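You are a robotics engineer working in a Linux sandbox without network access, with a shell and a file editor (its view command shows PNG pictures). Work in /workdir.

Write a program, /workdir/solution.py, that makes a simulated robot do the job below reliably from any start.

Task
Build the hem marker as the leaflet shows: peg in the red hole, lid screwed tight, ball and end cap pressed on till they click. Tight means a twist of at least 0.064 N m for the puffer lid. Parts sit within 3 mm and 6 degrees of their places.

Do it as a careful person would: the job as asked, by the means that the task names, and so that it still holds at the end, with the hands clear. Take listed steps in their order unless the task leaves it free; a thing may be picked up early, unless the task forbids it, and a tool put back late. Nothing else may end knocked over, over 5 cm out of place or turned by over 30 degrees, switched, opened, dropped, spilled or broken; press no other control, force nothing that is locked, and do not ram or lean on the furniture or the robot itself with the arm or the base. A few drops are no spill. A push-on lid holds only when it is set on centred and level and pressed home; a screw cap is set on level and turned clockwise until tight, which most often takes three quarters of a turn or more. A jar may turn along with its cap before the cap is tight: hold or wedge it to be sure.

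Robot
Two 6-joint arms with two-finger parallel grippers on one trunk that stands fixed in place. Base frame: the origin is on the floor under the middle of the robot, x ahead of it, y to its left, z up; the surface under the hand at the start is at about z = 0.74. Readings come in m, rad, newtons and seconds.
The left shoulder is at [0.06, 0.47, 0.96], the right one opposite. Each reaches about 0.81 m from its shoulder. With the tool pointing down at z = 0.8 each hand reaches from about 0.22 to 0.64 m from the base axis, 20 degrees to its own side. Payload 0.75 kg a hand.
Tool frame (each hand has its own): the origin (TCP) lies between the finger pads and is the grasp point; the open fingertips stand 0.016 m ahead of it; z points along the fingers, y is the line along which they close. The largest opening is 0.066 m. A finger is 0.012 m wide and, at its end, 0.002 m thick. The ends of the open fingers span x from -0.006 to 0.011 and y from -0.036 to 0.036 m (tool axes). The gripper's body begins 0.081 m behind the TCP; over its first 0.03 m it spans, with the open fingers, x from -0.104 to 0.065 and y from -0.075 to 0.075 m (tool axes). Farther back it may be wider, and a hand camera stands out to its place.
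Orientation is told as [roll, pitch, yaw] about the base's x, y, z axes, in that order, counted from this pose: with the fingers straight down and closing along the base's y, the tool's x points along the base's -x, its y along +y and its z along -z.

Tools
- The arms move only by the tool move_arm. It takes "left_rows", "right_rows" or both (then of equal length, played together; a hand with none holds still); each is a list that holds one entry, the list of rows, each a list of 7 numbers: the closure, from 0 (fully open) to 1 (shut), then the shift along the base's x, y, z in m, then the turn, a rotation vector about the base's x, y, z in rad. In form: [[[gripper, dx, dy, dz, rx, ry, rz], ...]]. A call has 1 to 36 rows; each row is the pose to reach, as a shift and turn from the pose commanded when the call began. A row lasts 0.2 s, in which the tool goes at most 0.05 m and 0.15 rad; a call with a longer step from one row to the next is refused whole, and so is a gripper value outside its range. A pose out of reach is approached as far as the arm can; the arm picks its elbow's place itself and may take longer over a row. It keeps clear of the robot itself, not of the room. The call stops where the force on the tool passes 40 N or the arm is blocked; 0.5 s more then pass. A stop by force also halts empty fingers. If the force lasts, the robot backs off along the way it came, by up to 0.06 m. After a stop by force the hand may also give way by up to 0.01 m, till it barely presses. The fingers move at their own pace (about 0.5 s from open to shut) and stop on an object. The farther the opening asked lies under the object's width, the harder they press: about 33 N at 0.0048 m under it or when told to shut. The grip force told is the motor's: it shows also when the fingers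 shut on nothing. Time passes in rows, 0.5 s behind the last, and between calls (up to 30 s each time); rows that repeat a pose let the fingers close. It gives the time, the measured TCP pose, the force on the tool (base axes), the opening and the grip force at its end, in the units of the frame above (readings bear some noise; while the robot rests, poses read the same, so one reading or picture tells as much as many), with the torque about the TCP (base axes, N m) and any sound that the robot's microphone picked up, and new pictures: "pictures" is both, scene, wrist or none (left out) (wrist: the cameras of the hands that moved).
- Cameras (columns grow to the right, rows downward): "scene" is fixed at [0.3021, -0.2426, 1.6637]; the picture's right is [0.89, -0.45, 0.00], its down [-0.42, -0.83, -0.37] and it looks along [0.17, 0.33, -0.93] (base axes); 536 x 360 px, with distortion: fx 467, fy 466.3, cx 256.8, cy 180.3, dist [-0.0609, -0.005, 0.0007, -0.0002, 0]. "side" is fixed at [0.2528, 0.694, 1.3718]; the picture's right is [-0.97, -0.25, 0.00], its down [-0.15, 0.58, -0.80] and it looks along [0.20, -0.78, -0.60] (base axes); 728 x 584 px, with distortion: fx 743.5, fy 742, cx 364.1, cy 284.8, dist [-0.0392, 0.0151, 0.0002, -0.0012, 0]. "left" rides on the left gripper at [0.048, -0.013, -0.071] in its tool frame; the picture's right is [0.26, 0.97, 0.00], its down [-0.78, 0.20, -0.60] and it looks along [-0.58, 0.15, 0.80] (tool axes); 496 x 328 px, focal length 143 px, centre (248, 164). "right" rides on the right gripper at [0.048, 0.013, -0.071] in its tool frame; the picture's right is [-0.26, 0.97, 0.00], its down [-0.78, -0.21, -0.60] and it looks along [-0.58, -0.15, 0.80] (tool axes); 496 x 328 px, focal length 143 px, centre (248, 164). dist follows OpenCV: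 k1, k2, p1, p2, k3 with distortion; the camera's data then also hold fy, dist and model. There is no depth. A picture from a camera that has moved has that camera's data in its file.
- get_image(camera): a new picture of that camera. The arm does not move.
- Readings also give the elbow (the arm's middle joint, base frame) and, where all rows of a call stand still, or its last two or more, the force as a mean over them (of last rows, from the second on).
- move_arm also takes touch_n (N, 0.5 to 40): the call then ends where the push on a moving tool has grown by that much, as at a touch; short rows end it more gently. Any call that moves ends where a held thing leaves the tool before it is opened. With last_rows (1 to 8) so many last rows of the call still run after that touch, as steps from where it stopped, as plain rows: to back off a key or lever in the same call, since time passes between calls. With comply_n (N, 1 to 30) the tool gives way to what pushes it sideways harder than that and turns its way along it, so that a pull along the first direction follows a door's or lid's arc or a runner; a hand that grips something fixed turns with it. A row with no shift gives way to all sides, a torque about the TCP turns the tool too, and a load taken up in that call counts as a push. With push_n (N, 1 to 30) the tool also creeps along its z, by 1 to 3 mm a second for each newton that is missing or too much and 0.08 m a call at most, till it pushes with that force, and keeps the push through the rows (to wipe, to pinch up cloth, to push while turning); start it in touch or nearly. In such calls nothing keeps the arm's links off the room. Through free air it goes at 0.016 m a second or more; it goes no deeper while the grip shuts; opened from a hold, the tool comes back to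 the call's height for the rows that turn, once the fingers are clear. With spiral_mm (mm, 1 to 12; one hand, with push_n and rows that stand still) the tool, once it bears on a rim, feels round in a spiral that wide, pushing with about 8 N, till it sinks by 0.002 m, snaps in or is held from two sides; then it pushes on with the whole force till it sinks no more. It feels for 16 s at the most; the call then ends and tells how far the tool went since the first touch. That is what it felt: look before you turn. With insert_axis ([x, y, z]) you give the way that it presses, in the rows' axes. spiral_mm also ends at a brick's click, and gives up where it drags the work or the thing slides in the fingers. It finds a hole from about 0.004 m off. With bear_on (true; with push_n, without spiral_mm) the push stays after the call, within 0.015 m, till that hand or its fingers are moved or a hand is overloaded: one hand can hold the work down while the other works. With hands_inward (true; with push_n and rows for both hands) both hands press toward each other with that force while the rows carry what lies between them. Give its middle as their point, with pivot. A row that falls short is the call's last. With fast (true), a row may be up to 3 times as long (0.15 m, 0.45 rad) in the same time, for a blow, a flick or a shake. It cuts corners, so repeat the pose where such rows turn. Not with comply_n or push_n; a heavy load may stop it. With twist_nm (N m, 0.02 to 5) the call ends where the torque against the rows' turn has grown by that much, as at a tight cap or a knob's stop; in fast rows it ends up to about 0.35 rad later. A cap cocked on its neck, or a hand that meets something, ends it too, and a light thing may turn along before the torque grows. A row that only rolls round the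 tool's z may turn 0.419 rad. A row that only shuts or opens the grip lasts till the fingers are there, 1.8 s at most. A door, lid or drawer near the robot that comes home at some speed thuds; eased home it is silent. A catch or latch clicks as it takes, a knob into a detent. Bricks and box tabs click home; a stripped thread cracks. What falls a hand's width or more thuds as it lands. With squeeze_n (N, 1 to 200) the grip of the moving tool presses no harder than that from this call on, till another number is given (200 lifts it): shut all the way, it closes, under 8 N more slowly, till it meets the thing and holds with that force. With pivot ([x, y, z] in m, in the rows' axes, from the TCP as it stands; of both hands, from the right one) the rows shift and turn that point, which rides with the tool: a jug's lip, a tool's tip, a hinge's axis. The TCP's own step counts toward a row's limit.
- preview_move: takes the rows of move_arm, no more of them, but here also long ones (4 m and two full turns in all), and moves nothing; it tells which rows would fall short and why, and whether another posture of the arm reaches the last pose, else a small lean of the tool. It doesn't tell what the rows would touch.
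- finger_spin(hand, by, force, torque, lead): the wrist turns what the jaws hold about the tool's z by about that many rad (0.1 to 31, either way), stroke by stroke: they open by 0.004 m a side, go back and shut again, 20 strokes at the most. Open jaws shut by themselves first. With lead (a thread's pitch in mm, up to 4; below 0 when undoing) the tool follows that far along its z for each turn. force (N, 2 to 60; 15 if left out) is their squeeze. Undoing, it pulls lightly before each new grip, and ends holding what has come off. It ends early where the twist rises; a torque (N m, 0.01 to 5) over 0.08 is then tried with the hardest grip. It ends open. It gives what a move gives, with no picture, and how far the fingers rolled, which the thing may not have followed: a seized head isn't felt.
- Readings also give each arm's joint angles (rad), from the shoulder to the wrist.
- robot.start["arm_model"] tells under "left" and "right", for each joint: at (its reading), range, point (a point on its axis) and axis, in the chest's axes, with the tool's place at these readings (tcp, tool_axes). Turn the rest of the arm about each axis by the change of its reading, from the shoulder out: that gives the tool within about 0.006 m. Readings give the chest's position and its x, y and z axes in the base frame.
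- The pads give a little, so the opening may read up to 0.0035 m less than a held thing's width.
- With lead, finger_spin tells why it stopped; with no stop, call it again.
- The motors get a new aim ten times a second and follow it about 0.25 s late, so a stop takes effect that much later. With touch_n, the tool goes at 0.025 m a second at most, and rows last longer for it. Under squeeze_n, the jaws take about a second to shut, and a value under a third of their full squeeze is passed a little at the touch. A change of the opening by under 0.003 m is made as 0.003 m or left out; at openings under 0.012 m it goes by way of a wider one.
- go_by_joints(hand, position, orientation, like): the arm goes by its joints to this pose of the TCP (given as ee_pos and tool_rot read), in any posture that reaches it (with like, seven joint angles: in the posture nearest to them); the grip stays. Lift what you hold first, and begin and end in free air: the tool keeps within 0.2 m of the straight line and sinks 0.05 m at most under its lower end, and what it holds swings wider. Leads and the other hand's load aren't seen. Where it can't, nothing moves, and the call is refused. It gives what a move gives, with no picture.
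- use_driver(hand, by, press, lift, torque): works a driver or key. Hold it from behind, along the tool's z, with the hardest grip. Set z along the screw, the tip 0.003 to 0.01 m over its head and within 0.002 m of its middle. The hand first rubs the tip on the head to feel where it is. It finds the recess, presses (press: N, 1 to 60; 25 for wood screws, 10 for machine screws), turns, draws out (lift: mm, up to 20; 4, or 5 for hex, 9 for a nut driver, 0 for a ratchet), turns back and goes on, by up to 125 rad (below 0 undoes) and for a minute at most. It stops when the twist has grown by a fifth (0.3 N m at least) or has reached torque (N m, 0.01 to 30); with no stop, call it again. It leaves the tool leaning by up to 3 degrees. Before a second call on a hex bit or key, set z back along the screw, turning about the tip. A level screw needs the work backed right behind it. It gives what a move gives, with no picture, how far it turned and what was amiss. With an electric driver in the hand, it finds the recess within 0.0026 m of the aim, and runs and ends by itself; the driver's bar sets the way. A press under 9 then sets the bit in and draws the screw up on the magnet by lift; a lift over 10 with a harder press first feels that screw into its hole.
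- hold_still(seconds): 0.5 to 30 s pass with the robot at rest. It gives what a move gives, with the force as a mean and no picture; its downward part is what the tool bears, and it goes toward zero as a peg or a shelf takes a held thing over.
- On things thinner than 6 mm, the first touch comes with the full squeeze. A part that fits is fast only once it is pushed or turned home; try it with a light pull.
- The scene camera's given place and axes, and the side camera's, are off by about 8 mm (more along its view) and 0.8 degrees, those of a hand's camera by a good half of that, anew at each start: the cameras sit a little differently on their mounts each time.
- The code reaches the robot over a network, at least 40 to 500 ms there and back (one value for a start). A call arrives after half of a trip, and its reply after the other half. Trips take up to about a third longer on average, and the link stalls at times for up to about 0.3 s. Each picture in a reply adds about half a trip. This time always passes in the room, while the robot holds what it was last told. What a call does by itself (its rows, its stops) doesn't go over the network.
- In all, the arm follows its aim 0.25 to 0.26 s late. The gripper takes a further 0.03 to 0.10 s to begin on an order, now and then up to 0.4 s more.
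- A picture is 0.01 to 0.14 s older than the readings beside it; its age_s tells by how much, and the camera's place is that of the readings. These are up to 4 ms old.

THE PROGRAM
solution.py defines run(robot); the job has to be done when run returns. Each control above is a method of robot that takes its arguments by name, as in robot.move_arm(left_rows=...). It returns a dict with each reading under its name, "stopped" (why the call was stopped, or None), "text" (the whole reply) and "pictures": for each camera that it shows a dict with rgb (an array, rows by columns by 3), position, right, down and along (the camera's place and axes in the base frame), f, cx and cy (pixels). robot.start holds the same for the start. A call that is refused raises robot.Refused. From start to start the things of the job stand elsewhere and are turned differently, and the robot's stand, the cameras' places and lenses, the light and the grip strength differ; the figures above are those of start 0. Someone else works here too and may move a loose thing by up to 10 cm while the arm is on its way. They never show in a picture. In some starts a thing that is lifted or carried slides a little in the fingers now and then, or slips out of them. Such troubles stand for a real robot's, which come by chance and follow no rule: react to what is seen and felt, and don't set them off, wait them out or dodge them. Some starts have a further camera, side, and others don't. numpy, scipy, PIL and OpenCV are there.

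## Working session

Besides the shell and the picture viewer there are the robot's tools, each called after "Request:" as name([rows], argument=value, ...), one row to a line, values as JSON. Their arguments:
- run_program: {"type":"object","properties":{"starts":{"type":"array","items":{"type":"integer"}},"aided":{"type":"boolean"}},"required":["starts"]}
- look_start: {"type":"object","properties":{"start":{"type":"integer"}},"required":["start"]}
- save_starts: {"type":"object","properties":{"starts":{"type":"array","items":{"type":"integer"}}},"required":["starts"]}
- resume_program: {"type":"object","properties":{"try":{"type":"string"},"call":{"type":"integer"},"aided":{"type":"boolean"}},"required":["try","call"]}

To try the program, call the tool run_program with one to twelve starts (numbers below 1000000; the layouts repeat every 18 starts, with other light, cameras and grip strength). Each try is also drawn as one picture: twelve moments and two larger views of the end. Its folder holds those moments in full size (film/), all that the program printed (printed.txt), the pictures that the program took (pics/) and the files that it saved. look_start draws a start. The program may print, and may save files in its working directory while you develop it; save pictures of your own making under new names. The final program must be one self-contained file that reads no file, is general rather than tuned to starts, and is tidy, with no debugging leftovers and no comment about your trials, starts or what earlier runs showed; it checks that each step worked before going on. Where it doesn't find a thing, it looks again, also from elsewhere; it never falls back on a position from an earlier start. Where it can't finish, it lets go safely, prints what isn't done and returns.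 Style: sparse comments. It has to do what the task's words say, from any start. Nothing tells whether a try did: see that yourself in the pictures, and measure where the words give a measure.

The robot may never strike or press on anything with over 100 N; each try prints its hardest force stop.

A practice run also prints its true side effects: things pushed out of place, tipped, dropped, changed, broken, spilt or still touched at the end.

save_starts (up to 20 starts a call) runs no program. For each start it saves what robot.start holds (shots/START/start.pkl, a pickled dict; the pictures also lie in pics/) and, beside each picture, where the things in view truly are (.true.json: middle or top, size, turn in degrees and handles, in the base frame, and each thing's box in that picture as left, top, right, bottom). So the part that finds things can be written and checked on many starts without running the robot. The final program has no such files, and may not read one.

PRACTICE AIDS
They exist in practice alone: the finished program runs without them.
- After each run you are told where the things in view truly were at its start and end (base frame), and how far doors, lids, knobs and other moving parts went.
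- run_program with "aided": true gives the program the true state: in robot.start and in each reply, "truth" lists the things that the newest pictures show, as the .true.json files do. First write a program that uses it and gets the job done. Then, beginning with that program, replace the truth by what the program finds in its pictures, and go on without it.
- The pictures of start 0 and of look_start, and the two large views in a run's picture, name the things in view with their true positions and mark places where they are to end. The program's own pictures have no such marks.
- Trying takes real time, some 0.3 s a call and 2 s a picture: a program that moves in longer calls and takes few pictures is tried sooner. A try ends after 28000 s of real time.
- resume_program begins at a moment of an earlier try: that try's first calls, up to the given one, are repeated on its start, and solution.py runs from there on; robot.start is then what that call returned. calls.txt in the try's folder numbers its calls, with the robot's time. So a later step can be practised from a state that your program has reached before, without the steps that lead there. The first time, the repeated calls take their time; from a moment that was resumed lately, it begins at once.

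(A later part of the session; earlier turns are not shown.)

```bash
cd /workdir && cat src/i_choices.py
```

```text
# ---------------------------------------------------------------- choosing grasps and places

REGRASP = 2.5
NOTCH = 15 * DEG
SETTINGS = {'rule': [-EY], 'peg': [EZ, -EX], 'ball': [EZ, (-1, 0, 0.35)]}


class Mate:
    """A part's place on its host, how deep it goes from where its tip enters, and how it slumps and plays there."""

    def __init__(self, name, host, home, depth, play, tip=0, drop=0, slump=(0, 0, 0), clicks=False):
        self.name, self.host, self.home, self.play, self.clicks = name, host, home, play, clicks
        self.depth, self.drop, self.tip, self.way = depth * MM, drop * MM, EZ * tip * MM, EZ if tip else -EZ
        self.slump = turned(np.eye(4), np.array(slump) * DEG, apply(home, EZ * play[2] * MM))

    def pose(self, out):
        return self.home @ frame(-self.way * out)


MATES = [Mate('rule', 'foot', at(-20, 0, 5.2), 33.8, ((0.2, 0.2, 0.4), (0.7, 0.7, 0.8), 17)),
         Mate('peg', 'rule', at(0, -23.9, 74.1) @ about(0, -np.pi / 2), 24.2, ((0.3, 0.3, 1.2), 2, 24), tip=42.3, slump=(4.5, 0, 0)),
         Mate('slider', 'rule', at(0, 0, 78.1), 112.2, ((0.2, 0.2, 0.7), (0.8, 1, 1), 20), slump=(0, 1, 0)),
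         Mate('puffer', 'slider', at(58.1, 0, 3.2), 16.1, ((0.3, 0.3, 0.4), (0.7, 0.7, 1.3), 3)),
         Mate('cartridge', 'puffer', at(0, 0, 8), 35.4, ((0.5, 0.5, 0.6), 1.2, 20), drop=7),
         Mate('lid', 'puffer', at(0, 0, 34.8), 8.6, ((0.2, 0.2, 0.6), 0.7, 5), drop=4.5),
         Mate('ball', 'lid', at(0, 0, 20.2), 7.8, ((0.2, 0.2, 1), 1, 5), clicks=True),
         Mate('cap', 'rule', at(0, 0, 191), 7, ((0.2, 0.2, 1), 1, 5), clicks=True)]
PEG, POKES = MATES[1], list(make_pokes())


def opening(width):
    return np.minimum(width + 14 * MM, FULL_WIDTH)


def tools_of(grasps):
    return np.array([g.T for g in grasps]), np.array([g.width for g in grasps]), np.array([g.cost for g in grasps])


class Planner(Workshop):
    setbacks = 0

    def pick_costs(self, arm, part, poses, grasps):
        """The cost of taking up or setting down a part, for each pose and grasp."""
        local, width, extra = tools_of(grasps)
        G = poses[..., None, :, :] @ local
        slant = np.abs(G[..., 2, 1])
        level = slant < 0.2 + 0.65 * part.kind.slants.max()
        cost, G = np.full(level.shape, np.inf), G[level]
        ways = np.stack([G, G @ at(0, 0, -45), G @ at(0, 0, -20), shifted(G, EZ * 0.03)], 1)
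        width = np.broadcast_to(opening(width), level.shape)[level][:, None]
        cost[level] = self.room(without=[part]).judge(arm, ways, width, grasps[0].caution)
        return cost + extra + slant

    def fit_costs(self, arm, mate, grasps):
        """The cost of fitting a part, for each turn about its axis and grasp; and the turns."""
        part, host = self.parts[mate.name], self.parts[mate.host].world()
        local, width, extra = tools_of(grasps)
        spins = about(2, -np.arange(0, 2 * np.pi - 0.01, NOTCH if part.kind.round else 7))
        G = spins[:, None] @ local
        last = host @ mate.pose(mate.drop)
        ways = [last @ G, last @ G @ at(0, 0, -40), host @ mate.pose(mate.depth + 0.02) @ G, host @ mate.pose(mate.depth / 2 + mate.drop) @ G]
        cost = self.room(without=[part]).judge(arm, np.stack(ways, 2), (width + 9 * MM)[:, None], grasps[0].caution)
        lean = np.arccos(np.clip(local[:, :3, 2] @ mate.way, -1, 1))
        return cost + extra + np.where([g.fits for g in grasps], 0.4 * lean, np.inf), spins

    def choose_touch(self, mate, grasps):
        """The cost, arm, turn and grasp for handling a part in its place."""
        arm, costs, spins = min(((arm, *self.fit_costs(arm, mate, grasps)) for arm in self.arms), key=lambda option: option[1].min())
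        k, g = np.unravel_index(costs.argmin(), costs.shape)
        return costs.min(), arm, spins[k], grasps[g]

    def choose_stroke(self, grasps):
        """The cost, arm and grasp for turning the lid, the turn to start from and the stroke's span."""
        lid, (local, width, extra) = self.parts['lid'], tools_of(grasps)
        G = lid.world() @ about(2, -NOTCH * np.arange(24))[:, None] @ local
        lean, options = np.arccos(np.clip(-local[:, 2, 2], -1, 1)), []
        for arm in self.arms:
            ways = np.stack([G, G @ at(0, 0, -40), shifted(G, -EZ * 4 * MM)], 2)
            cost = self.room(without=[lid]).judge(arm, ways, (width + 10 * MM)[:, None], grasps[0].caution)
            angles = arm.hand.solve(G)[0]
            cost = np.where(np.abs(np.roll(angles, -1, 0) - angles).max(-1) < 0.8, cost + extra + lean, np.inf)
            worst = np.maximum.accumulate([np.roll(cost, -k, 0) for k in range(9)])
            total = worst + np.array([np.inf] * 2 + [6 / k - 0.6 for k in range(2, 9)])[:, None, None]
            span, start, g = np.unravel_index(total.argmin(), total.shape)
            options.append((total.min(), arm, grasps[g], -start * NOTCH, span * NOTCH))
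        return min(options, key=lambda option: option[0])

    def leeway(self, part, poses):
        """How far a part stays from other things and from the table's edge, for poses in which it lies alike."""
        ground, taken = self.ground, np.zeros(self.ground.top.shape, np.uint8)
        for bulk, T in self.room(without=[part]).bulks:
            cv2.fillConvexPoly(taken, cv2.convexHull(ground.cells(apply(T, bulk.corners))[:, ::-1].astype(np.int32)), 1)
        free = np.minimum(distance_transform_edt(taken == 0) * ground.CELL, ground.inset - 0.012)
        skin = part.kind.skin[np.unique(np.floor(apply(poses[0], part.kind.skin)[:, :2] / 0.02), axis=0, return_index=True)[1]]
        corners = part.kind.bulk.corners[ConvexHull(apply(poses[0], part.kind.bulk.corners)[:, :2]).vertices]
        points = np.vstack([skin] + [corners + (np.roll(corners, 1, 0) - corners) * t for t in np.arange(4) / 4])
        return np.concatenate([ground.lookup(free, points @ T[:, :3, :3].swapaxes(1, 2) + T[:, None, :3, 3]).min(1)
                               for T in np.array_split(poses, len(poses) // 2000 + 1)])

    def places(self, part):
        """Where a part might be put: groups of poses that look alike, and what speaks against each."""
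        kind, rng, found = part.kind, np.random.default_rng(self.setbacks), []
        for rest in map(kind.rest, SETTINGS.get(part.name, [EZ])):
            poses = about(2, rng.uniform(0, 2 * np.pi, 3000)) @ shifted(rest, -apply(rest, kind.bulk.centre) * (1, 1, 0))
            poses = shifted(poses, rng.normal((0.42, 0, 0), (0.08, 0.15, 0), (3000, 3)))
            room = self.leeway(part, poses)
            use = np.nonzero(room > 0.012)[0][:max(12000 // (len(kind.alike(rest)) * len(kind.grasps)), 14) * min(1 + self.setbacks, 3)]
            if len(use):
                found.append((np.array([kind.alike(T) for T in poses[use]]), ramp(room[use], 0.03, 0.012) + ramp(kind.steadiness(rest), 0.5, 0.1)))
        return found

    def prospects(self, part, fits):
        """The places with the cost of going on from each, and the cost of finishing by each arm and grasp."""
        places = self.places(part)
        if not places:
            return [], fits
        handle = {arm: np.vstack([self.pick_costs(arm, part, groups, part.kind.grasps).min(1) for groups, _ in places]) for arm in self.arms}
        for _ in range(3):
            value = REGRASP + np.concatenate([cost for _, cost in places]) + np.min([(handle[arm] + fits[arm]).min(1) for arm in self.arms], axis=0)
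            fits = {arm: np.minimum(fits[arm], (handle[arm] + value[:, None]).min(0)) for arm in self.arms}
        return list(zip([groups for groups, _ in places], np.split(value, np.cumsum([len(cost) for _, cost in places])))), fits

    def finishing(self, mate):
        return {arm: self.fit_costs(arm, mate, self.parts[mate.name].kind.grasps)[0].min(0) for arm in self.arms}

    def choose_pick(self, mate):
        """The cheapest arm, pose and grasp with which to begin bringing a part to its place."""
        part = self.parts[mate.name]
        poses = part.kind.alike(part.world())
        picks, fits = {arm: self.pick_costs(arm, part, poses, part.kind.grasps) for arm in self.arms}, self.finishing(mate)
        if min((picks[arm] + fits[arm]).min() for arm in self.arms) > REGRASP + 1.5:
            fits = self.prospects(part, fits)[1]
        arm = min(self.arms, key=lambda arm: (picks[arm] + fits[arm]).min())
        total = picks[arm] + fits[arm]
        k, g = np.unravel_index(total.argmin(), total.shape)
        return total.min(), arm, poses[k], part.kind.grasps[g]

    def choose_place(self, arm, mate):
        """The cost of going on by way of the table with what an arm holds, and the place for that."""
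        options = [(np.inf, None)]
        for groups, value in self.prospects(arm.held, self.finishing(mate))[0]:
            total = self.pick_costs(arm, arm.held, groups, [arm.hold()])[..., 0] + np.minimum(value, 50)[:, None]
            options.append((total.min(), groups[np.unravel_index(total.argmin(), total.shape)]))
        return min(options, key=lambda option: option[0])

    def outlook(self, site, mates):
        """Roughly the cost of the remaining steps with the foot standing at a site."""
        memory, total = self.belief.memory(), 0.0
        self.parts['foot'].put(site)
        for mate in mates:
            part = self.parts[mate.name]
            if part.known and not part.parent:
                ups = np.vstack([part.kind.alike(part.kind.rest(up))[:, 2, :3] for up in SETTINGS.get(part.name, [EZ])])
                grasps = [g for g in part.kind.grasps if ((ups @ g.T[:3, 2] < -0.45) & (np.abs(ups @ g.T[:3, 1]) < 0.2)).any()][::3]
                picks = np.array([self.pick_costs(arm, part, part.kind.alike(part.world(), 9), grasps).min(0) for arm in self.arms])
                fits = np.array([self.fit_costs(arm, mate, grasps)[0].min(0) for arm in self.arms])
                total += min((picks + fits).min(), picks.min() + fits.min() + REGRASP + 1, 60 if mate is mates[0] else 25)
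            part.parent, part.T, part.known = self.parts[mate.host], mate.home, True
            if part.name == 'lid':
                total += min(self.choose_stroke(part.kind.grasps[::2])[0], 25)
            if mate is next((one for one in mates if one not in MATES[:2])):
                total += min(self.choose_touch(PEG, POKES)[0], 25)
        self.belief.recall(memory)
        return total

    def drags(self, poses):
        """The cost of dragging the foot between poses in one go, and the arm and grasp for each."""
        foot, xy, yaw = self.parts['foot'], poses[:, :2, 3], np.arctan2(poses[:, 1, 0], poses[:, 0, 0])
        riders = Room(self.ground, [(p.kind.bulk, p.world()) for p in self.parts.values() if p is not foot and p.rides_on(foot)])
        grasps = [g for g in foot.kind.grasps if g.cost < 0.1 and all(
            (riders.beside(apply(foot.world() @ g.T @ at(0, 0, -back), hand_points(width))) - HAND_MARGIN).min() > 3 * MM
            for back, width in ((0, g.width), (0, g.width + 0.02), (25, g.width + 0.02), (45, g.width + 0.02)))]
        if not grasps:
            raise Trouble('no way to take hold of the foot')
        handle = np.hstack([self.pick_costs(arm, foot, poses, grasps) for arm in self.arms]).astype(np.float32)
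        angles = np.hstack([arm.hand.solve(poses[:, None] @ tools_of(grasps)[0])[0] for arm in self.arms]).astype(np.float32)
        i, j = np.nonzero(np.triu((norm(xy[:, None] - xy) < 0.09) & (np.abs(wrap(yaw[:, None] - yaw)) < 70 * DEG), 1))
        t = np.arange(1, 6)[:, None] / 6
        between = about(2, yaw[i] + t * wrap(yaw[j] - yaw[i]))
        between[..., :3, 3] = poses[i, :3, 3] + t[..., None] * (poses[j, :3, 3] - poses[i, :3, 3])
        room = self.leeway(foot, np.vstack([poses[:1], between.reshape(-1, 4, 4)]))
        least, effort = room[1:].reshape(5, -1).min(0), np.maximum(handle[i], handle[j])
        for joint, most in ((3, 1.2), (5, 2.0)):
            effort[np.abs(angles[i, :, joint] - angles[j, :, joint]) > most] = np.inf
        cost, means = np.full((2, len(poses), len(poses)), np.inf)
        cost[i, j] = cost[j, i] = np.where(least >= min(room[0], 7 * MM), 1.5 + 0.5 * effort.min(1) + ramp(least, 0.016, 0.007), np.inf)
        means[i, j] = means[j, i] = effort.argmin(1)
        return cost, lambda a, b: (self.arms[int(means[a, b]) // len(grasps)], grasps[int(means[a, b]) % len(grasps)])

    def choose_drag(self, mates, site=None):
        """Where the foot had best stand, and the arm, grasp and goal of the first drag on the way there, if any."""
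        foot, rng = self.parts['foot'], np.random.default_rng(self.setbacks)
        poses = shifted(about(2, rng.uniform(0, 2 * np.pi, 9000)), foot.world()[:3, 3] + rng.normal(size=(9000, 3)) * rng.uniform(0.01, 0.12, (9000, 1)) * (1, 1, 0))
        poses = poses[self.leeway(foot, poses) > 0.011]
        poses = poses[np.sort(np.unique(np.floor(poses[:, :2, [0, 3]].reshape(-1, 4) / (0.25, 0.025, 0.25, 0.025)), axis=0, return_index=True)[1])]
        poses = np.array([foot.world(), foot.world() if site is None else site, *poses[:450]])
        cost, means = self.drags(poses)
        total, before = dijkstra(cost, indices=0, return_predecessors=True)
        best = 1
        if site is None or np.isinf(total[1]):
            yaw, cup = np.arctan2(poses[:, 1, 0], poses[:, 0, 0]), poses[:, :3] @ (0.038, 0, 0, 1)
            guess = 0.4 * total + np.min([5 * ramp(norm((cup - arm.kinematics.shoulder)[:, :2]), 0.59, 0.69) + 5 * ramp(np.abs(wrap(yaw - mid * DEG)), 0.3, 1.6)
                                          for arm, mid in zip(self.arms, (-180, -105))], axis=0)
            guess += sum(1.5 * ramp(norm((cup - part.centre())[:, :2]), 0.13, 0.06) for part in self.loose() if part is not foot)
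            options, guess[:2] = [(self.outlook(poses[0], mates), 0)], np.inf
            while len(options) < 8 and np.isfinite(guess).any():
                k = guess.argmin()
                options.append((1 + 0.7 * total[k] + self.outlook(poses[k], mates), k))
                guess[norm(poses[:, :3, 3] - poses[k, :3, 3]) / 0.05 + np.abs(wrap(yaw - yaw[k])) / 0.5 < 1] = np.inf
            best = min(options)[1]
        first = best
        while before[first] > 0:
            first = before[first]
        return poses[best], (*means(0, first), poses[first]) if best else None

    def choose_lookout(self, arm, mate, spin):
        """A pose from which the other hand best sees how a held part stands to its host."""
        eye, part, host, memory = self.other(arm), arm.held, self.parts[mate.host], self.belief.memory()
        outs = np.r_[mate.depth + 2 * MM, np.linspace(mate.depth + 0.02, mate.drop, int(mate.depth / 0.016) + 2)]
        tools = [host.world() @ mate.pose(out) @ spin @ inv(part.T) for out in outs]
        angles = arm.hand.solve(np.array(tools + [tools[-1] @ at(0, 0, -40)]))[0]
        site = apply(host.world() @ mate.pose(mate.depth), mate.tip)
        room = Room(self.ground, self.room().bulks + [bulk for q in angles for bulk in arm.bulks(q)])
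        yaw, lean, roll = self.rng.uniform((-np.pi, 0, -np.pi), (np.pi, 1.7, np.pi), (3000, 3)).T
        aside = about(2, np.zeros(3000))
        aside[:, :3, 3] = -self.rng.uniform((-0.06, -0.03, 0.02), (0.055, 0.03, 0.1), (3000, 3))
        poses = frame(site) @ about(2, yaw) @ about(1, -lean) @ frame(R=DOWN) @ about(2, roll) @ aside
        stances, strain = eye.strain(poses)
        poses, stances, strain = (v[strain < 1.2] for v in (poses, stances, strain))
        free = room.clearance(eye, stances, FULL_WIDTH) > 12 * MM
        arm.hand.arrive(arm.hand.reading(angles[0]))
        for node in (part, host):
            node.loosen(node.play(1.5, 1.5))
        start, options = self.belief.memory(), [(np.inf, None)]
        for T, q, cost in list(zip(poses[free], stances[free], strain[free]))[:45]:
            eye.hand.arrive(eye.hand.reading(q))
            outlines = [o for a in self.arms for o in Sight(self.lenses[a.side], a.camera, self.bodies(a.camera)).outlines(only=(part, host))]
            for outline in outlines:
                outline.trust = outline.weight * np.where(outline.rim, 1, 0.3)
            G = part.twist(site) - host.twist(site)
            cover = self.belief.settle(outlines, [9] * len(outlines), np.zeros(len(self.belief.cover)))
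            options.append((np.log(np.diag(G @ cover @ G.T) @ (1, 1, 1, 3e-4, 3e-4, 3e-4)) + 0.3 * cost, T))
            self.belief.recall(start)
        self.belief.recall(memory)
        return min(options, key=lambda option: option[0])[1]
```

```bash
cd /workdir && cat src/j_skills.py
```

```text
# ---------------------------------------------------------------- handling

class Fitter(Planner):
    site = None

    def holder(self, part):
        return next((arm for arm in self.arms if arm.held is part), None)

    def take(self, arm, part, T, grasp):
        part.put(T)
        self.park(self.other(arm))
        self.travel(arm, T @ grasp.T @ at(0, 0, -45), min(grasp.width + 26 * MM, FULL_WIDTH))
        for back in (45, 18):
            if back < 45:
                self.glide(arm, part.world() @ grasp.T @ at(0, 0, -back), pace=0.3)
            self.look(arm.side)
            if part in self.loose() and part.known:
                self.reconsider(part)
            change = gap(T, part.world())
            if not part.known or norm(change[:3]) > 0.02 or norm(change[3:]) > 0.3:
                raise Trouble(f'the {part.name} is not where it was')
        arm.closure = 1 - opening(grasp.width) / FULL_WIDTH
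        self.glide(arm, part.world() @ grasp.T, rest=2, free=False)
        self.grip(arm, 0, squeeze_n=200)
        if abs(arm.width + 1.5 * MM + part.kind.give - grasp.width) > 4 * MM + part.kind.give / 2:
            self.withdraw(arm, opening(max(grasp.width, arm.width)))
            part.loosen(part.sliding(8, 15))
            grasp.cost += 0.4
            raise Trouble(f'the grip on the {part.name} missed')
        arm.held, arm.grasp, arm.source, part.seat = part, grasp, arm.hand.T, None
        part.attach(arm.hand)
        self.centre(arm)
        part.loosen(part.play((1.2, 0.4, 1.2), (1, 3, 1), arm.hand.T[:3, :3], apply(part.world(), grasp.point)), afresh=True)

    def pick(self, arm, part, T, grasp):
        self.take(arm, part, T, grasp)
        self.glide(arm, shifted(arm.hand.T, EZ * 0.03), pace=0.25)
        self.check_hold(arm)

    @staticmethod
    def centre(arm):
        """Moves the held part as the closing fingers do."""
        part, grasp = arm.held, arm.grasp
        point = apply(part.T, grasp.point)
        if not part.kind.round:
            part.T = turned(part.T, rotvec(swing(part.T[:3, :3] @ grasp.T[:3, 1], EY)), point)
        part.T = shifted(part.T, -EY * point[1])

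    def check_hold(self, arm, *cameras):
        """Finds anew how the part sits in the fingers."""
        part, axes = arm.held, arm.hand.T[:3, :3]
        part.loosen(part.play((0.8, 0.15, 0.8), (0.3, 2, 0.3), axes, apply(part.world(), arm.grasp.point)))
        self.verify(part, part.play((10, 0.5, 10), (2, 35, 2), axes, arm.hand.T[:3, 3]), arm.side, *cameras)

    def withdraw(self, arm, width):
        self.grip(arm, width)
        self.glide(arm, arm.hand.T @ at(0, 0, -42), pace=0.25)

    def put(self, arm, T):
        """Lays the held part down at a pose or, with none given, where it was taken."""
        part = arm.held

        def tool():
            if T is not None:
                return T @ inv(part.T)
            back = arm.source @ part.T
            return shifted(arm.source, EZ * max((part.kind.laid(back) - back)[2, 3], 0))

        self.park(self.other(arm))
        self.travel(arm, shifted(tool(), EZ * 0.03))
        self.check_hold(arm)
        self.glide(arm, shifted(tool(), -EZ * MM), rest=2, free=False)
        self.leave(arm)

    def drag(self, arm, grasp, T):
        foot = self.parts['foot']
        self.take(arm, foot, foot.world(), grasp)
        goal, hand = T @ inv(foot.T), arm.hand
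        try:
            self.glide(arm, goal, pace=0.3, free=False)
            for _ in range(2):
                miss = offset(hand.T, goal)
                if not arm.adrift and (norm(miss[:2]) > 3 * MM or abs(miss[5]) > 3 * DEG):
                    level = shifted(turned(hand.T, EZ * miss[5], hand.T[:3, 3]), miss[:3] * (1, 1, 0))
                    self.lean(arm, arm.aim + hand.follow([level])[0] - hand.angles)
        finally:
            if arm.held:
                self.relax(arm)
                self.leave(arm)

    def site_foot(self, mate):
        """Drags the foot to where the remaining steps can be reached."""
        foot, mates, site = self.parts['foot'], MATES[MATES.index(mate):], None
        self.locate(foot)
        for _ in range(7):
            site, drag = self.choose_drag(mates, site)
            if not drag:
                break
            self.parts['peg'].rocked |= self.parts['slider'].done
            self.drag(*drag)
            self.locate(foot)
            if self.outlook(foot.world(), mates) < self.outlook(site, mates) + 1.5:
                break
        self.site = foot.world()

    def leave(self, arm):
        """Lets go of a part that touches the table."""
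        part = arm.held
        self.let_go(arm)
        T = part.world()
        rest = part.kind.rest(T[2, :3] if not part.kind.round else (-np.hypot(*T[2, :2]), 0, T[2, 2]))
        up = rest[2, :3] if not part.kind.round or abs(rest[2, 2]) > 0.99 else np.r_[unit(T[2, :2]) * -rest[2, 0], rest[2, 2]]
        T = turned(T, rotvec(swing(T[:3, :3] @ up, EZ)), part.centre())
        part.lying = T if (T - part.kind.laid(T))[2, 3] > 8 * MM else part.kind.laid(T)
        part.put(part.lying)
        part.loosen(part.sliding(3, 5), afresh=True)
        if part.kind.round and abs(rest[2, 2]) < 0.9:
            part.loosen(part.play(0, 4, pivot=apply(part.world(), part.kind.weight_centre)))
        self.withdraw(arm, opening(arm.grasp.width))
        self.look(arm.side)

    def set_down(self, arm, mate):
        part = arm.held
        if apply(part.world(), part.kind.bulk.corners)[:, 2].min() < TABLE + 4 * MM:
            return self.leave(arm)
        with suppress(Trouble):
            self.put(arm, self.choose_place(arm, mate)[1])
        if arm.held:
            self.put(arm, None)

    def require(self, cost, what):
        if np.isinf(cost):
            self.site = None
            raise Trouble(f'no way to {what}')

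    def fetch(self, mate):
        part, foot = self.parts[mate.name], self.parts['foot']
        self.overview()
        self.locate(foot)
        if norm(gap(self.site, foot.world())[:3]) > 0.015:
            return self.site_foot(mate)
        self.locate(part)
        cost, arm, T, grasp = self.choose_pick(mate)
        self.require(cost, f'take the {part.name}')
        self.pick(arm, part, T, grasp)

    def deliver(self, arm, mate):
        """Takes a held part to its place, or lays it down where it can be taken better."""
        foot = self.parts['foot']
        if not (foot.known and foot.sure):
            self.overview()
            self.locate(foot)
        costs, spins = self.fit_costs(arm, mate, [arm.hold()])
        cost, T = self.choose_place(arm, mate) if costs.min() > REGRASP + 0.5 else (np.inf, None)
        if cost + arm.held.regrasps < costs.min():
            arm.held.regrasps += 1
            return self.put(arm, T)
        self.require(costs.min(), f'go on with the {mate.name}')
        Fitting(self, arm, mate, spins[costs.argmin()]).carry_out()

    def press_on(self, mate):
        """Looks again at a part that stopped short of its place, and takes hold of it anew if need be."""
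        part = self.parts[mate.name]
        cost, arm, spin, grasp = self.choose_touch(mate, part.kind.grasps)
        self.require(cost, f'take hold of the {part.name} again')
        fitting = Fitting(self, arm, mate, spin)
        self.park(self.other(arm))
        self.travel(arm, fitting.pose(fitting.out()) @ grasp.T @ at(0, 0, -45), opening(grasp.width))
        if not fitting.inspect():
            self.take(arm, part, fitting.pose(fitting.out()), grasp)
            fitting.carry_out()

    def push_peg(self):
        """Pushes the peg home again: the slider on it works it outwards whenever it is rocked."""
        peg = self.parts['peg']
        cost, arm, spin, poke = self.choose_touch(PEG, POKES)
        self.require(cost, 'reach the peg')
        fitting = Fitting(self, arm, PEG, spin)

        def tool(out):
            return peg.parent.world() @ PEG.slump @ PEG.pose(out * MM) @ spin @ poke.T

        self.park(self.other(arm))
        self.travel(arm, tool(30), 0)
        self.look(arm.side)
        self.glide(arm, tool(12), pace=0.25)
        self.look(arm.side)
        for force in (1.5, 2.5, 3.5):
            self.glide(arm, tool(0), free=False)
            self.lean(arm, arm.aim + arm.lead(force * fitting.way(), fitting.tip()))
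            self.glide(arm, tool(14))
            peg.loosen(peg.play((0, 0, 1.5), 0, peg.world()[:3, :3]))
            self.look(arm.side)
            if fitting.out() < 1.5 * MM:
                break
        peg.done, peg.rocked = fitting.out() < 2.8 * MM, False
        self.glide(arm, tool(30), pace=0.3)

    def advance(self, mate):
        part, peg = self.parts[mate.name], self.parts['peg']
        if self.holder(part):
            self.deliver(self.holder(part), mate)
        elif self.site is None:
            self.overview()
            self.site_foot(mate)
        elif peg.rocked:
            self.push_peg()
        elif part.parent is not self.parts[mate.host]:
            self.fetch(mate)
        elif part.seat and part.name == 'lid':
            Screwing(self, mate).carry_out()
        else:
            self.press_on(mate)

    def complete(self, mate):
        part, troubles, self.setbacks = self.parts[mate.name], 0, 0
        for _ in range(50):
            if part.done and not self.parts['peg'].rocked or self.setbacks > 8:
                break
            try:
                if troubles > 1 and self.holder(part):
                    self.set_down(self.holder(part), mate)
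                    troubles = 0
                self.advance(mate)
            except (Trouble, self.robot.Refused) as trouble:
                print(trouble)
                troubles, self.setbacks = troubles + 1, self.setbacks + 1
                for arm in self.arms:
                    arm.adrift |= not arm.held
        return part.done

    def build(self):
        self.survey()
        for mate in MATES:
            if not self.complete(mate):
                break

    def finish(self):
        undone = [mate for mate in MATES if not self.parts[mate.name].done]
        for arm in self.arms:
            with suppress(Trouble, self.robot.Refused):
                if arm.held:
                    self.set_down(arm, undone[0])
                self.park(arm)
        print('not done: ' + ', '.join(mate.name for mate in undone) if undone else 'the hem marker is built')
```

```bash
cd /workdir && cat src/k_fitting.py
```

```text
# ---------------------------------------------------------------- fitting

class Fitting:
    """Puts a held part into its place while the other hand watches."""

    def __init__(self, shop, arm, mate, spin):
        self.shop, self.arm, self.mate, self.spin = shop, arm, mate, spin
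        self.part, self.host, self.eyes = shop.parts[mate.name], shop.parts[mate.host], []
        self.site = self.host.world()

    def way(self):
        return (self.host.world() @ self.mate.home)[:3, :3] @ self.mate.way

    def tip(self):
        return apply(self.part.world(), self.mate.tip)

    def out(self):
        return (apply(self.host.world() @ self.mate.home, self.mate.tip) - self.tip()) @ self.way()

    def pose(self, out):
        return self.host.world() @ self.mate.pose(out) @ self.spin

    def tool(self, out):
        return self.pose(out) @ inv(self.part.T)

    def watch(self):
        foot = self.shop.parts['foot']
        foot.loosen(foot.sliding(0.3, 0.2))
        self.shop.check_hold(self.arm, *self.eyes)
        if not self.host.placed() or norm(gap(self.site, self.host.world()) * np.repeat([1, 0.08], 3)) > 0.02:
            raise Trouble(f'the {self.host.name} is not where it was')

    def feed(self, out, radius, force, rows=32):
        """Brings the part to a depth on its line, its tip circling and pushing as told."""
        arm, hand, now, k = self.arm, self.arm.hand, self.out(), np.arange(1, rows + 1)
        if arm.adrift:
            self.shop.relax(arm)
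        poses = [shifted(blend(hand.T, self.tool(now), onto), self.way() * (now - out) * along) for onto, along in zip(ramp(k, 0, 4), ease(rows))]
        phase = 0.8 * k + self.shop.rng.uniform(0, 2 * np.pi)
        circle = np.c_[np.cos(phase), np.sin(phase)] @ self.part.world()[:3, :2].T * radius * np.sin(np.pi * k / rows)[:, None]
        aims = arm.aims_along(hand.follow(poses) + circle @ arm.sway(self.tip()).T)
        lead = np.outer(ramp(np.r_[0, k], 2, 6), arm.lead(force * self.way(), self.tip()))
        self.shop.play(arm, aims + lead, free=False)

    def approach(self):
        shop, arm, depth, eye = self.shop, self.arm, self.mate.depth, self.shop.other(self.arm)
        shop.park(eye)
        shop.travel(arm, self.tool(depth + 0.02))
        self.watch()
        lookout = shop.choose_lookout(arm, self.mate, self.spin)
        if lookout is not None:
            shop.travel(eye, lookout, FULL_WIDTH)
            self.eyes = [eye.side]
            self.watch()

    def enter(self):
        depth = self.mate.depth
        for _ in range(4):
            self.shop.glide(self.arm, self.tool(depth + 5 * MM))
            self.watch()
            for radius, force in ((1.6, 1.0), (2.6, 1.5), (3.6, 2.0)):
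                self.feed(min(depth - 0.5 * MM, self.out()), radius * MM, force)
                if self.entered():
                    break
            self.watch()
            if self.entered():
                return
        self.back_out('does not go in')

    def sink(self):
        goal, stalls = self.mate.drop, 0
        while self.out() > goal + 1.5 * MM and stalls < 3:
            before = self.out()
            step = min(before - goal, 0.025 / (1 + stalls))
            self.feed(before - step, (0.6 + 0.5 * stalls) * MM, 1.0 + stalls, 20)
            self.watch()
            stalls += before - self.out() < max(0.3 * step, 1.5 * MM)

    def press(self):
        shop, arm = self.shop, self.arm
        shop.relax(arm)
        rest = arm.aim
        for force in range(6, 28, 3):
            if shop.lean(arm, rest + arm.lead(force * self.way(), self.tip()))['stopped'] or self.part.clicked:
                break
        if not arm.adrift:
            shop.lean(arm, rest + arm.lead(3 * self.way(), self.tip()))
        shop.relax(arm)
        if not self.part.clicked:
            self.back_out('does not click')
        self.watch()

    def back_out(self, why):
        self.shop.glide(self.arm, shifted(self.arm.hand.T, self.way() * (self.out() - self.mate.depth - 0.02)), free=False)
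        raise Trouble(f'the {self.part.name} {why}')

    def release(self):
        shop, arm, part, left = self.shop, self.arm, self.part, max(self.out(), 0)
        if arm.held:
            shop.relax(arm)
            shop.let_go(arm)
        part.attach(self.host)
        part.known, part.T = True, self.mate.pose(left) @ self.spin
        shop.parts['peg'].rocked |= part.rides_on(shop.parts['slider']) or part.name == 'cap'
        shop.withdraw(arm, arm.grasp.width + 9 * MM)
        if not self.inspect():
            raise Trouble(f'the {part.name} is not home')

    def inspect(self):
        """Sees whether the part that was let go has stayed, and tells whether it is home."""
        part, mate = self.part, self.mate
        left, rest = max(self.out(), 0), mate.drop * (part.name == 'lid')
        part.T = mate.slump @ mate.pose((left + rest) / 2) @ self.spin
        span, axes = abs(left - rest) / 2 / MM, part.world()[:3, :3]
        part.loosen(part.play((0.4, 0.4, 1.5 + min(span, 5)), mate.play[1], axes, apply(part.world(), EZ * mate.play[2] * MM)), afresh=True)
        if self.shop.verify(part, part.play((1, 1, 4 + span), 3, axes, part.centre()), self.arm.side, *self.eyes) < 0.35:
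            part.attach(None)
            part.known, part.lying = False, None
            raise Trouble(f'the {part.name} did not stay in its place')
        if self.out() > rest + 2.5 * MM or mate.clicks and not part.clicked:
            return False
        part.seat, part.done = (mate.slump @ mate.pose(rest) @ self.spin, *mate.play), part.name != 'lid'
        part.twists = []
        part.rattle(0.3)
        return True

    def entered(self):
        return self.out() < self.mate.depth - 2.5 * MM and norm(gap(self.tool(self.out()) @ self.part.T, self.part.world())[:3]) < 8 * MM

    def carry_out(self):
        try:
            if not self.entered():
                self.approach()
                self.enter()
            self.sink()
            if self.mate.clicks and not self.part.clicked:
                self.press()
        except Trouble:
            if not self.entered():
                raise
        self.release()


class Screwing:
    """Turns the lid on its thread, stroke by stroke, with a grip that slips once the lid is tight."""
    THREAD, STEP, TWIST = 4 * np.pi, 13 * DEG, 0.07

    def __init__(self, shop, mate):
        self.shop, self.mate, self.lid = shop, mate, shop.parts[mate.name]
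        cost, self.arm, self.grasp, self.start, self.span = shop.choose_stroke(self.lid.kind.grasps)
        self.wide = self.grasp.width + 10 * MM
        shop.require(cost, 'turn the lid')

    def tool(self, angle):
        return self.lid.world() @ about(2, self.start - angle) @ self.grasp.T

    def angle(self):
        return self.span / 2 - gap(self.tool(self.span / 2) @ inv(self.grasp.T), self.arm.hand.T @ inv(self.grasp.T))[5]

    def out(self):
        return (self.lid.T - self.mate.home)[2, 3]

    def sweep(self, end, force=0.0, **options):
        if self.arm.adrift:
            self.shop.relax(self.arm)
        arm, begin = self.arm, self.angle()
        rows, astray = int(abs(end - begin) / 0.09) + 3, gap(self.tool(begin), arm.hand.T)
        poses = [nudge(self.tool(begin + (end - begin) * along), astray * (1 - along)) for along in ease(rows)]
        lead = np.outer(ramp(np.arange(rows + 1), 0, 3), arm.lead(-force * EZ, self.lid.centre()))
        return self.shop.play(arm, arm.aims_along(arm.hand.follow(poses)) + lead, free=False, **options)

    def left(self):
        """The angle still to go by the strokes so far; below zero once the grip should slip."""
        return self.THREAD - sum(angle for angle, _ in self.lid.twists)

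    def gripped(self):
        return abs(self.arm.width + MM - self.grasp.width) < 3 * MM

    def stroke(self):
        """Grips, turns and lets go. At the thread's end it goes by small steps and notes the twist after each."""
        shop, arm, lid = self.shop, self.arm, self.lid
        shop.look(arm.side)
        shop.glide(arm, self.tool(0), free=False)
        shop.grip(arm, 0, squeeze_n=13 if self.left() > -1 else 18)
        if not self.gripped():
            shop.withdraw(arm, self.wide)
            raise Trouble('the grip on the lid missed')
        goal = 0
        while goal < self.span and self.gripped() and not self.tight():
            begin, left = self.angle(), max(self.left(), 0)
            goal = min(goal + left + self.STEP, self.span)
            reply = self.sweep(goal, 1.0, twist_nm=2 * self.TWIST)
            lid.twists.append((self.angle() - begin, np.inf if reply['stopped'] else reply[arm.side + '_wrist_torque'][2]))
            down = -EZ * self.mate.drop * min(self.angle() - begin, left) / self.THREAD
            lid.T, lid.seat = shifted(lid.T, down), (shifted(lid.seat[0], down), *lid.seat[1:])
        shop.grip(arm, self.wide, squeeze_n=200)

    def tight(self):
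        """Whether the lid is down, and has twice needed a twist beyond that of running on or has long ceased to follow."""
        if self.left() > 0 or self.out() > 1.5 * MM:
            return False
        angles, twists = np.array(self.lid.twists).T
        home = np.cumsum(angles) > self.THREAD
        running = np.median(twists[~home & np.isfinite(twists)].tolist() or [np.inf])
        return (twists[home] >= running + self.TWIST).sum() >= 2 or self.left() < -self.THREAD / 2

    def carry_out(self):
        """Makes two strokes; after more, the peg may have crept out too far."""
        shop, arm = self.shop, self.arm
        shop.park(shop.other(arm))
        shop.travel(arm, self.tool(0) @ at(0, 0, -40), self.wide)
        shop.look(arm.side)
        shop.glide(arm, self.tool(0), free=False)
        shop.parts['peg'].rocked = True
        self.stroke()
        if not self.tight():
            self.sweep(0)
            self.stroke()
        shop.withdraw(arm, self.wide)
        self.lid.done = self.tight()
        if not self.lid.done and self.left() < -self.THREAD / 2:
            raise Trouble('the lid does not get tight')


def run(robot):
    shop = Fitter(robot)
    try:
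        shop.build()
    except (Trouble, robot.Refused) as trouble:
        print(trouble)
    shop.finish()
```

```bash
cd /workdir && cat dev/x_dev.py | head -120; cat dev/x_try.py; cat dev/x_rec.py; cat dev/pegs.py
```

```text
import os, sys, types, io, traceback
if __name__ not in sys.modules or sys.modules[__name__].__dict__ is not globals():
    _m=types.ModuleType(__name__); _m.__dict__.update(globals()); sys.modules[__name__]=_m
NM={'foot':'marker foot','rule':'marker rule','peg':'height peg','slider':'marker slider','puffer':'chalk puffer','cartridge':'chalk cartridge','lid':'puffer lid','ball':'puffer ball','cap':'end cap','leaflet':'hem marker leaflet','rest':'rule rest'}
np.set_printoptions(suppress=True, precision=1, linewidth=200)
_LOG=[None]
def log(*a):
    if _LOG[0] is None: _LOG[0]=open('dev.txt','w')
    print(*a,file=_LOG[0],flush=True)
def save_state(w,tag):
    class P(pickle.Pickler):
        def persistent_id(s,o):
            if isinstance(o,Kind): return ('kind',next(n for n,p in w.parts.items() if p.kind is o))
            if isinstance(o,type) and o.__module__==__name__: return ('cls',o.__name__)
    state={k:v for k,v in vars(w).items() if k not in('robot','views','outlines','survey')}
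    with open(f'state_{w.robot.n}.pkl','wb') as f: P(f).dump(state)
    log('STATE',w.robot.n,tag)
def load_state(path,cls,robot):
    kinds=make_kinds()
    class U(pickle.Unpickler):
        def persistent_load(s,k): return kinds[k[1]] if k[0]=='kind' else globals()[k[1]]
    w=cls.__new__(cls); w.rng=np.random.default_rng(0); vars(w).update(U(open(path,'rb')).load()); w.robot=robot; w.views=[]; w.outlines=[]
    return w
def overlay(view,outlines,s=2,g=0.7):
    im=cv2.resize(view.rgb.clip(0,255),None,fx=s,fy=s,interpolation=cv2.INTER_CUBIC).clip(0,255); im=(255*(im/255.)**g).astype(np.uint8)
    for o in outlines:
        if o.view is view:
            o.place(o.body.world()); uv=np.round(o.uv*s+(s-1)/2).astype(int); hit=(np.abs(o.misses()[0])<0.9)&(o.trust>0.25*o.weight)
            im[uv[:,1].clip(0,len(im)-1),uv[:,0].clip(0,im.shape[1]-1)]=np.where(hit[:,None],(0,255,255),(255,0,255))
    return im[...,::-1]
def dev(base):
  class Dev(base):
    def look(s,*names):
        super().look(*names)
        for n,v in zip(names,s.views): cv2.imwrite(f'look_{s.robot.n:03d}_{n}.png',overlay(v,s.outlines))
        log(s.robot.n,'look',*[n[0] for n in names],' '.join('%s %.2f/%d'%(n[:3],*s.seen(p)) for n,p in s.parts.items() if s.seen(p)[1]>15),*['MISSING '+p.name for p in s.loose() if not p.known])
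    def note(s,reply,*a,**k):
        t=reply['text']; arm=a[0]
        if not reply['stopped'] and (len(a)<2 or a[1]):
            q=arm.kinematics.read(reply,arm.side); d=norm(arm.kinematics.jacobian(q)[:3]@(arm.aim-q-arm.band(q).mean(0)))
            if d>0.014: log(s.robot.n,'DRIFT %.0f'%(d*1e3))
        if reply['stopped'] or any(x in t for x in('click','thud','crack','sound','hear')): log(s.robot.n,'REPLY',(reply['stopped'] or '').split(';')[0].split('): ')[-1][:45],[l for l in t.split('\n') if any(x in l for x in('click','thud','crack','sound','hear'))])
        return super().note(reply,*a,**k)
    def pick(s,arm,part,T,g):
        log(s.robot.n,'PICK',part.name,arm.side,'z',(T@g.T)[:3,2].round(1),'at',T[:3,3]*1e3,'t %.0f cpu %.0f'%(s.robot.clock,time.process_time())); super().pick(arm,part,T,g)
        log(s.robot.n,'held',gap(g.T,inv(part.T))*np.r_[[1e3]*3,[1/DEG]*3],'width %.1f'%(arm.width*1e3))
    def put(s,arm,T):
        log(s.robot.n,'PUT',arm.held.name,*(['back'] if T is None else [T[:3,3]*1e3,'up',T[2,:3]])); super().put(arm,T)
    def drag(s,arm,g,T):
        f=lambda T:'%d,%d,%d'%(T[0,3]*1e3,T[1,3]*1e3,heading(T[:,0])/DEG)
        log(s.robot.n,'DRAG',arm.side,f(s.parts['foot'].world()),'->',f(T)); super().drag(arm,g,T); log('   got',f(s.parts['foot'].world()))
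    def advance(s,mate):
        save_state(s,mate.name)
        try: return super().advance(mate)
        except Trouble as t:
            log(s.robot.n,'TROUBLE',t,tr(s,mate.name)); s.__dict__.setdefault('bad',[]).append(mate.name)
            if s.bad.count(mate.name)>=MOST: raise RuntimeError('too many troubles: '+str(t))
            raise
    def improve(s,part,search):
        q,T=s.match(part),part.world(); r=super().improve(part,search)
        if s.match(part)>q+0.05: log(s.robot.n,'IMPROVED',part.name,'%.2f->%.2f'%(q,s.match(part)),gap(T,part.world())*np.r_[[1e3]*3,[1/DEG]*3])
        return r
    def push_peg(s):
        n=s.robot.n; super().push_peg(); f=Fitting(s,s.arms[0],PEG,np.eye(4)); log(n,'POKE out %.1f'%(f.out()*1e3),s.parts['peg'].done,tr(s,'peg','rule'))
    def lean(s,arm,aim):
        r=super().lean(arm,aim); log(s.robot.n,'   lean',arm.side[0],'F',np.round(r[arm.side+'_wrist_force']),tr(s,*([arm.held.name] if arm.held else ['peg']))); return r
    def anchor(s,arm,aim):
        q=arm.hand.T; super().anchor(arm,aim); log(s.robot.n,'anchor',offset(q,arm.hand.T)[:3]*1e3,s.robot.last['stopped'])
  return Dev

class Fitting(Fitting):
    def tell(s,what):
        T,home=s.part.world(),s.host.world()@s.mate.home; miss=s.tip()-apply(home,s.mate.tip); side=home[:3,:3].T@(miss+s.way()*s.out())
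        slant=rotvec(swing(home[:3,2],T[:3,2])) if s.part.kind.round else offset(home,T)[3:]
        log(s.shop.robot.n,'  ',s.mate.name,what,'side',side[:2]*1e3,'past %.1f'%((s.mate.depth-s.out())*1e3),'out %.1f'%(s.out()*1e3),'slant',slant/DEG)
    def watch(s): super().watch(); s.tell('seen')
    def feed(s,out,radius,force,*a,**k):
        super().feed(out,radius,force,*a,**k); s.tell('feed(%.1f r%.1f f%.1f) F%s'%(out*1e3,radius*1e3,force,np.round(s.shop.robot.last[s.arm.side+'_wrist_force'])))
    def release(s):
        try: super().release()
        finally: s.tell('FREE q%.2f %s'%(s.shop.seen(s.part)[0],tr(s.shop,s.mate.name,s.mate.host)))
    def carry_out(s):
        log(s.shop.robot.n,'FIT',s.mate.name,s.arm.side,'tool z',s.tool(0)[:3,2]); super().carry_out()
def tr(w,*names):
    T=w.robot.truth; return ' | '.join('%s %s y%d t%s'%(n[:3],(np.array(T[NM[n]]['centre'])*1e3).astype(int),T[NM[n]]['yaw'],T[NM[n]].get('tilt')) for n in names if NM[n] in T)
class Screwing(Screwing):
    def sweep(s,end,force=0.0,**k):
        r=super().sweep(end,force,**k)
        if force: log(s.shop.robot.n,'   stroke left %d'%(s.left()/DEG),'%d/%d'%(s.angle()/DEG,s.span/DEG),'out %.1f'%(s.out()*1e3),'tq %d'%(r[s.arm.side+'_wrist_torque'][2]*1e3),'w%.1f'%(s.arm.width*1e3),tr(s.shop,'lid','foot'))
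        return r
    def carry_out(s):
        log('SCREW',s.arm.side,s.tool(0)[:3,2]); return super().carry_out()
MOST=5; RESUME=None
def run(robot):
    r=Recorder(robot); t0=time.time()
    if RESUME: w=load_state(RESUME,dev(Fitter),r); r.n=int(RESUME.split('_')[-1][:-4]); w.survey=lambda:None; w.bad=[]
    else: w=dev(Fitter)(r)
    try: w.build(); w.finish()
    except RuntimeError as e: print(e)
    except Exception:
        log(traceback.format_exc()); print(traceback.format_exc().splitlines()[-1])
    log('END calls',r.n,'cpu %.0f'%time.process_time(),[m.name for m in MATES if not w.parts[m.name].done])
import pickle, time
class Recorder:
    def __init__(s,robot):
        s.robot,s.Refused,s.start,s.n=robot,robot.Refused,robot.start,0; s.file=open('log.pkl','wb'); s.truth={}; s.keep('start',{},robot.start)
    def keep(s,name,kw,o):
        for t in o.get('truth') or []: s.truth[t['name']]=t
        pickle.dump((s.n,name,kw,{**o,'pictures':{c:{k:v for k,v in p.items() if k!='rgb'} for c,p in o.get('pictures',{}).items()}}),s.file); s.file.flush(); s.last=o; s.clock=o.get('clock',s.__dict__.get('clock'))
    def __getattr__(s,name):
        def call(**kw):
            s.n+=1; o=getattr(s.robot,name)(**kw); s.keep(name,kw,o); return o
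        return call
import sys; sys.path.insert(0,'/workdir/dev'); from lib import *
for run in sorted(glob.glob('/workdir/runs/'+sys.argv[1])):
    d,L=read_log(os.path.basename(run)); T={}; last=None; out=[]
    marks={int(l.split()[1]):l.split()[2] for l in open(d+'/dev.txt') if l.startswith('STATE')}; st=''
    for n,m,kw,o in L:
        if n in marks and marks[n]!=st: st=marks[n]; out.append(st.upper()[:3])
        now={t['name']:t for t in o.get('truth') or []}; T.update(now)
        if 'height peg' in now and st not in('','rule'):
            p,r=T['height peg'],T['marker rule']; a=np.radians(r['yaw']); dd=(np.array(p['centre'])-r['centre'])*1e3
            y=-np.sin(a)*dd[0]+np.cos(a)*dd[1]; cur=(round(-y-2.7),p['tilt'])
            if np.hypot(*dd[:2])<14 and cur!=last: out.append('%d:%d/%d'%(n,*cur)); last=cur
    if last: print(os.path.basename(run),*out)
```

```bash
cd /workdir && for r in runs/026_*; do echo "== $r $(tail -1 $r/calls.txt | cut -c1-60)"; grep -E "DRIFT|IMPROVED|TROUBLE" $r/dev.txt | cut -c1-150 | head -8; cat $r/printed.txt | head -5; done; cat src/*.py | awk '{n=length($0); if(n>120)a++; if(n>130)b++; if(n>140)c++; if(n>150)d++} END{print a,b,c,d}'
```

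```text
== runs/026_start54 665 1600.1 s move_arm
31 IMPROVED foot 0.74->0.85 [ 0.1 -0.1  0.1 -0.1  0.   0.1]
392 DRIFT 15
562 DRIFT 16
563 DRIFT 15
the hem marker is built
== runs/026_start55 589 1623.7 s move_arm
the hem marker is built
== runs/026_start56 556 1327.0 s move_arm
29 TROUBLE the foot is not where it was rul [327   2 760] y-175 t90
the foot is not where it was
the hem marker is built
== runs/026_start58 611 1473.0 s move_arm
159 IMPROVED peg 0.75->0.86 [-0.  -0.2 -0.6 -0.9 -0.2 -0. ]
521 DRIFT 16
598 IMPROVED cap 0.68->0.80 [-0.2 -0.4 -0.  -3.4  2.1  0.5]
the hem marker is built
== runs/026_start61 537 1293.6 s move_arm
46 IMPROVED rule 0.42->0.63 [ 0.1 -0.6 -3.9 -0.9 -0.  -0.1]
185 TROUBLE the puffer is not where it was puf [334  98 762] y148 t0
the puffer is not where it was
the hem marker is built
== runs/026_start62 606 1624.5 s move_arm
the hem marker is built
== runs/026_start64 573 1497.1 s move_arm
55 IMPROVED rule 0.65->0.77 [-0.7  0.2  0.1  0.2  0.4 -0.7]
the hem marker is built
== runs/026_start66 853 1845.9 s move_arm
220 TROUBLE no way to take the puffer puf [542 -56 762] y125 t0
268 TROUBLE the puffer is not where it was puf [367 270 762] y-122 t0
744 DRIFT 15
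745 DRIFT 15
no way to take the puffer
the puffer is not where it was
the hem marker is built
== runs/026_start67 587 1410.1 s move_arm
44 TROUBLE the foot is not where it was rul [463 -71 896] y-86 t2
the foot is not where it was
the hem marker is built
== runs/026_start69 588 1433.8 s move_arm
84 IMPROVED peg 0.58->0.83 [ 1.8 -0.1  0.2  2.3 -2.2 -1.7]
112 TROUBLE the peg is not where it was peg [367 204 748] y-166 t90
212 IMPROVED puffer 0.58->0.88 [ 2.6  0.4 -2.9  0.7 -5.2  0. ]
the peg is not where it was
the hem marker is built
== runs/026_start70 579 1485.1 s move_arm
the hem marker is built
== runs/026_start71 634 1539.5 s move_arm
103 TROUBLE the rule does not go in rul [482  65 897] y-176 t1
122 IMPROVED rule 0.57->0.75 [-0.2 -2.1 -0.2 -0.8  0.1 -0.2]
534 IMPROVED ball 0.63->0.90 [-10.3  -0.5   1.3  31.8   1.4 177. ]
534 TROUBLE the ball is not where it was bal [ 424 -115  757] y137 t71
the rule does not go in
the ball is not where it was
the hem marker is built
75 40 14 3
```

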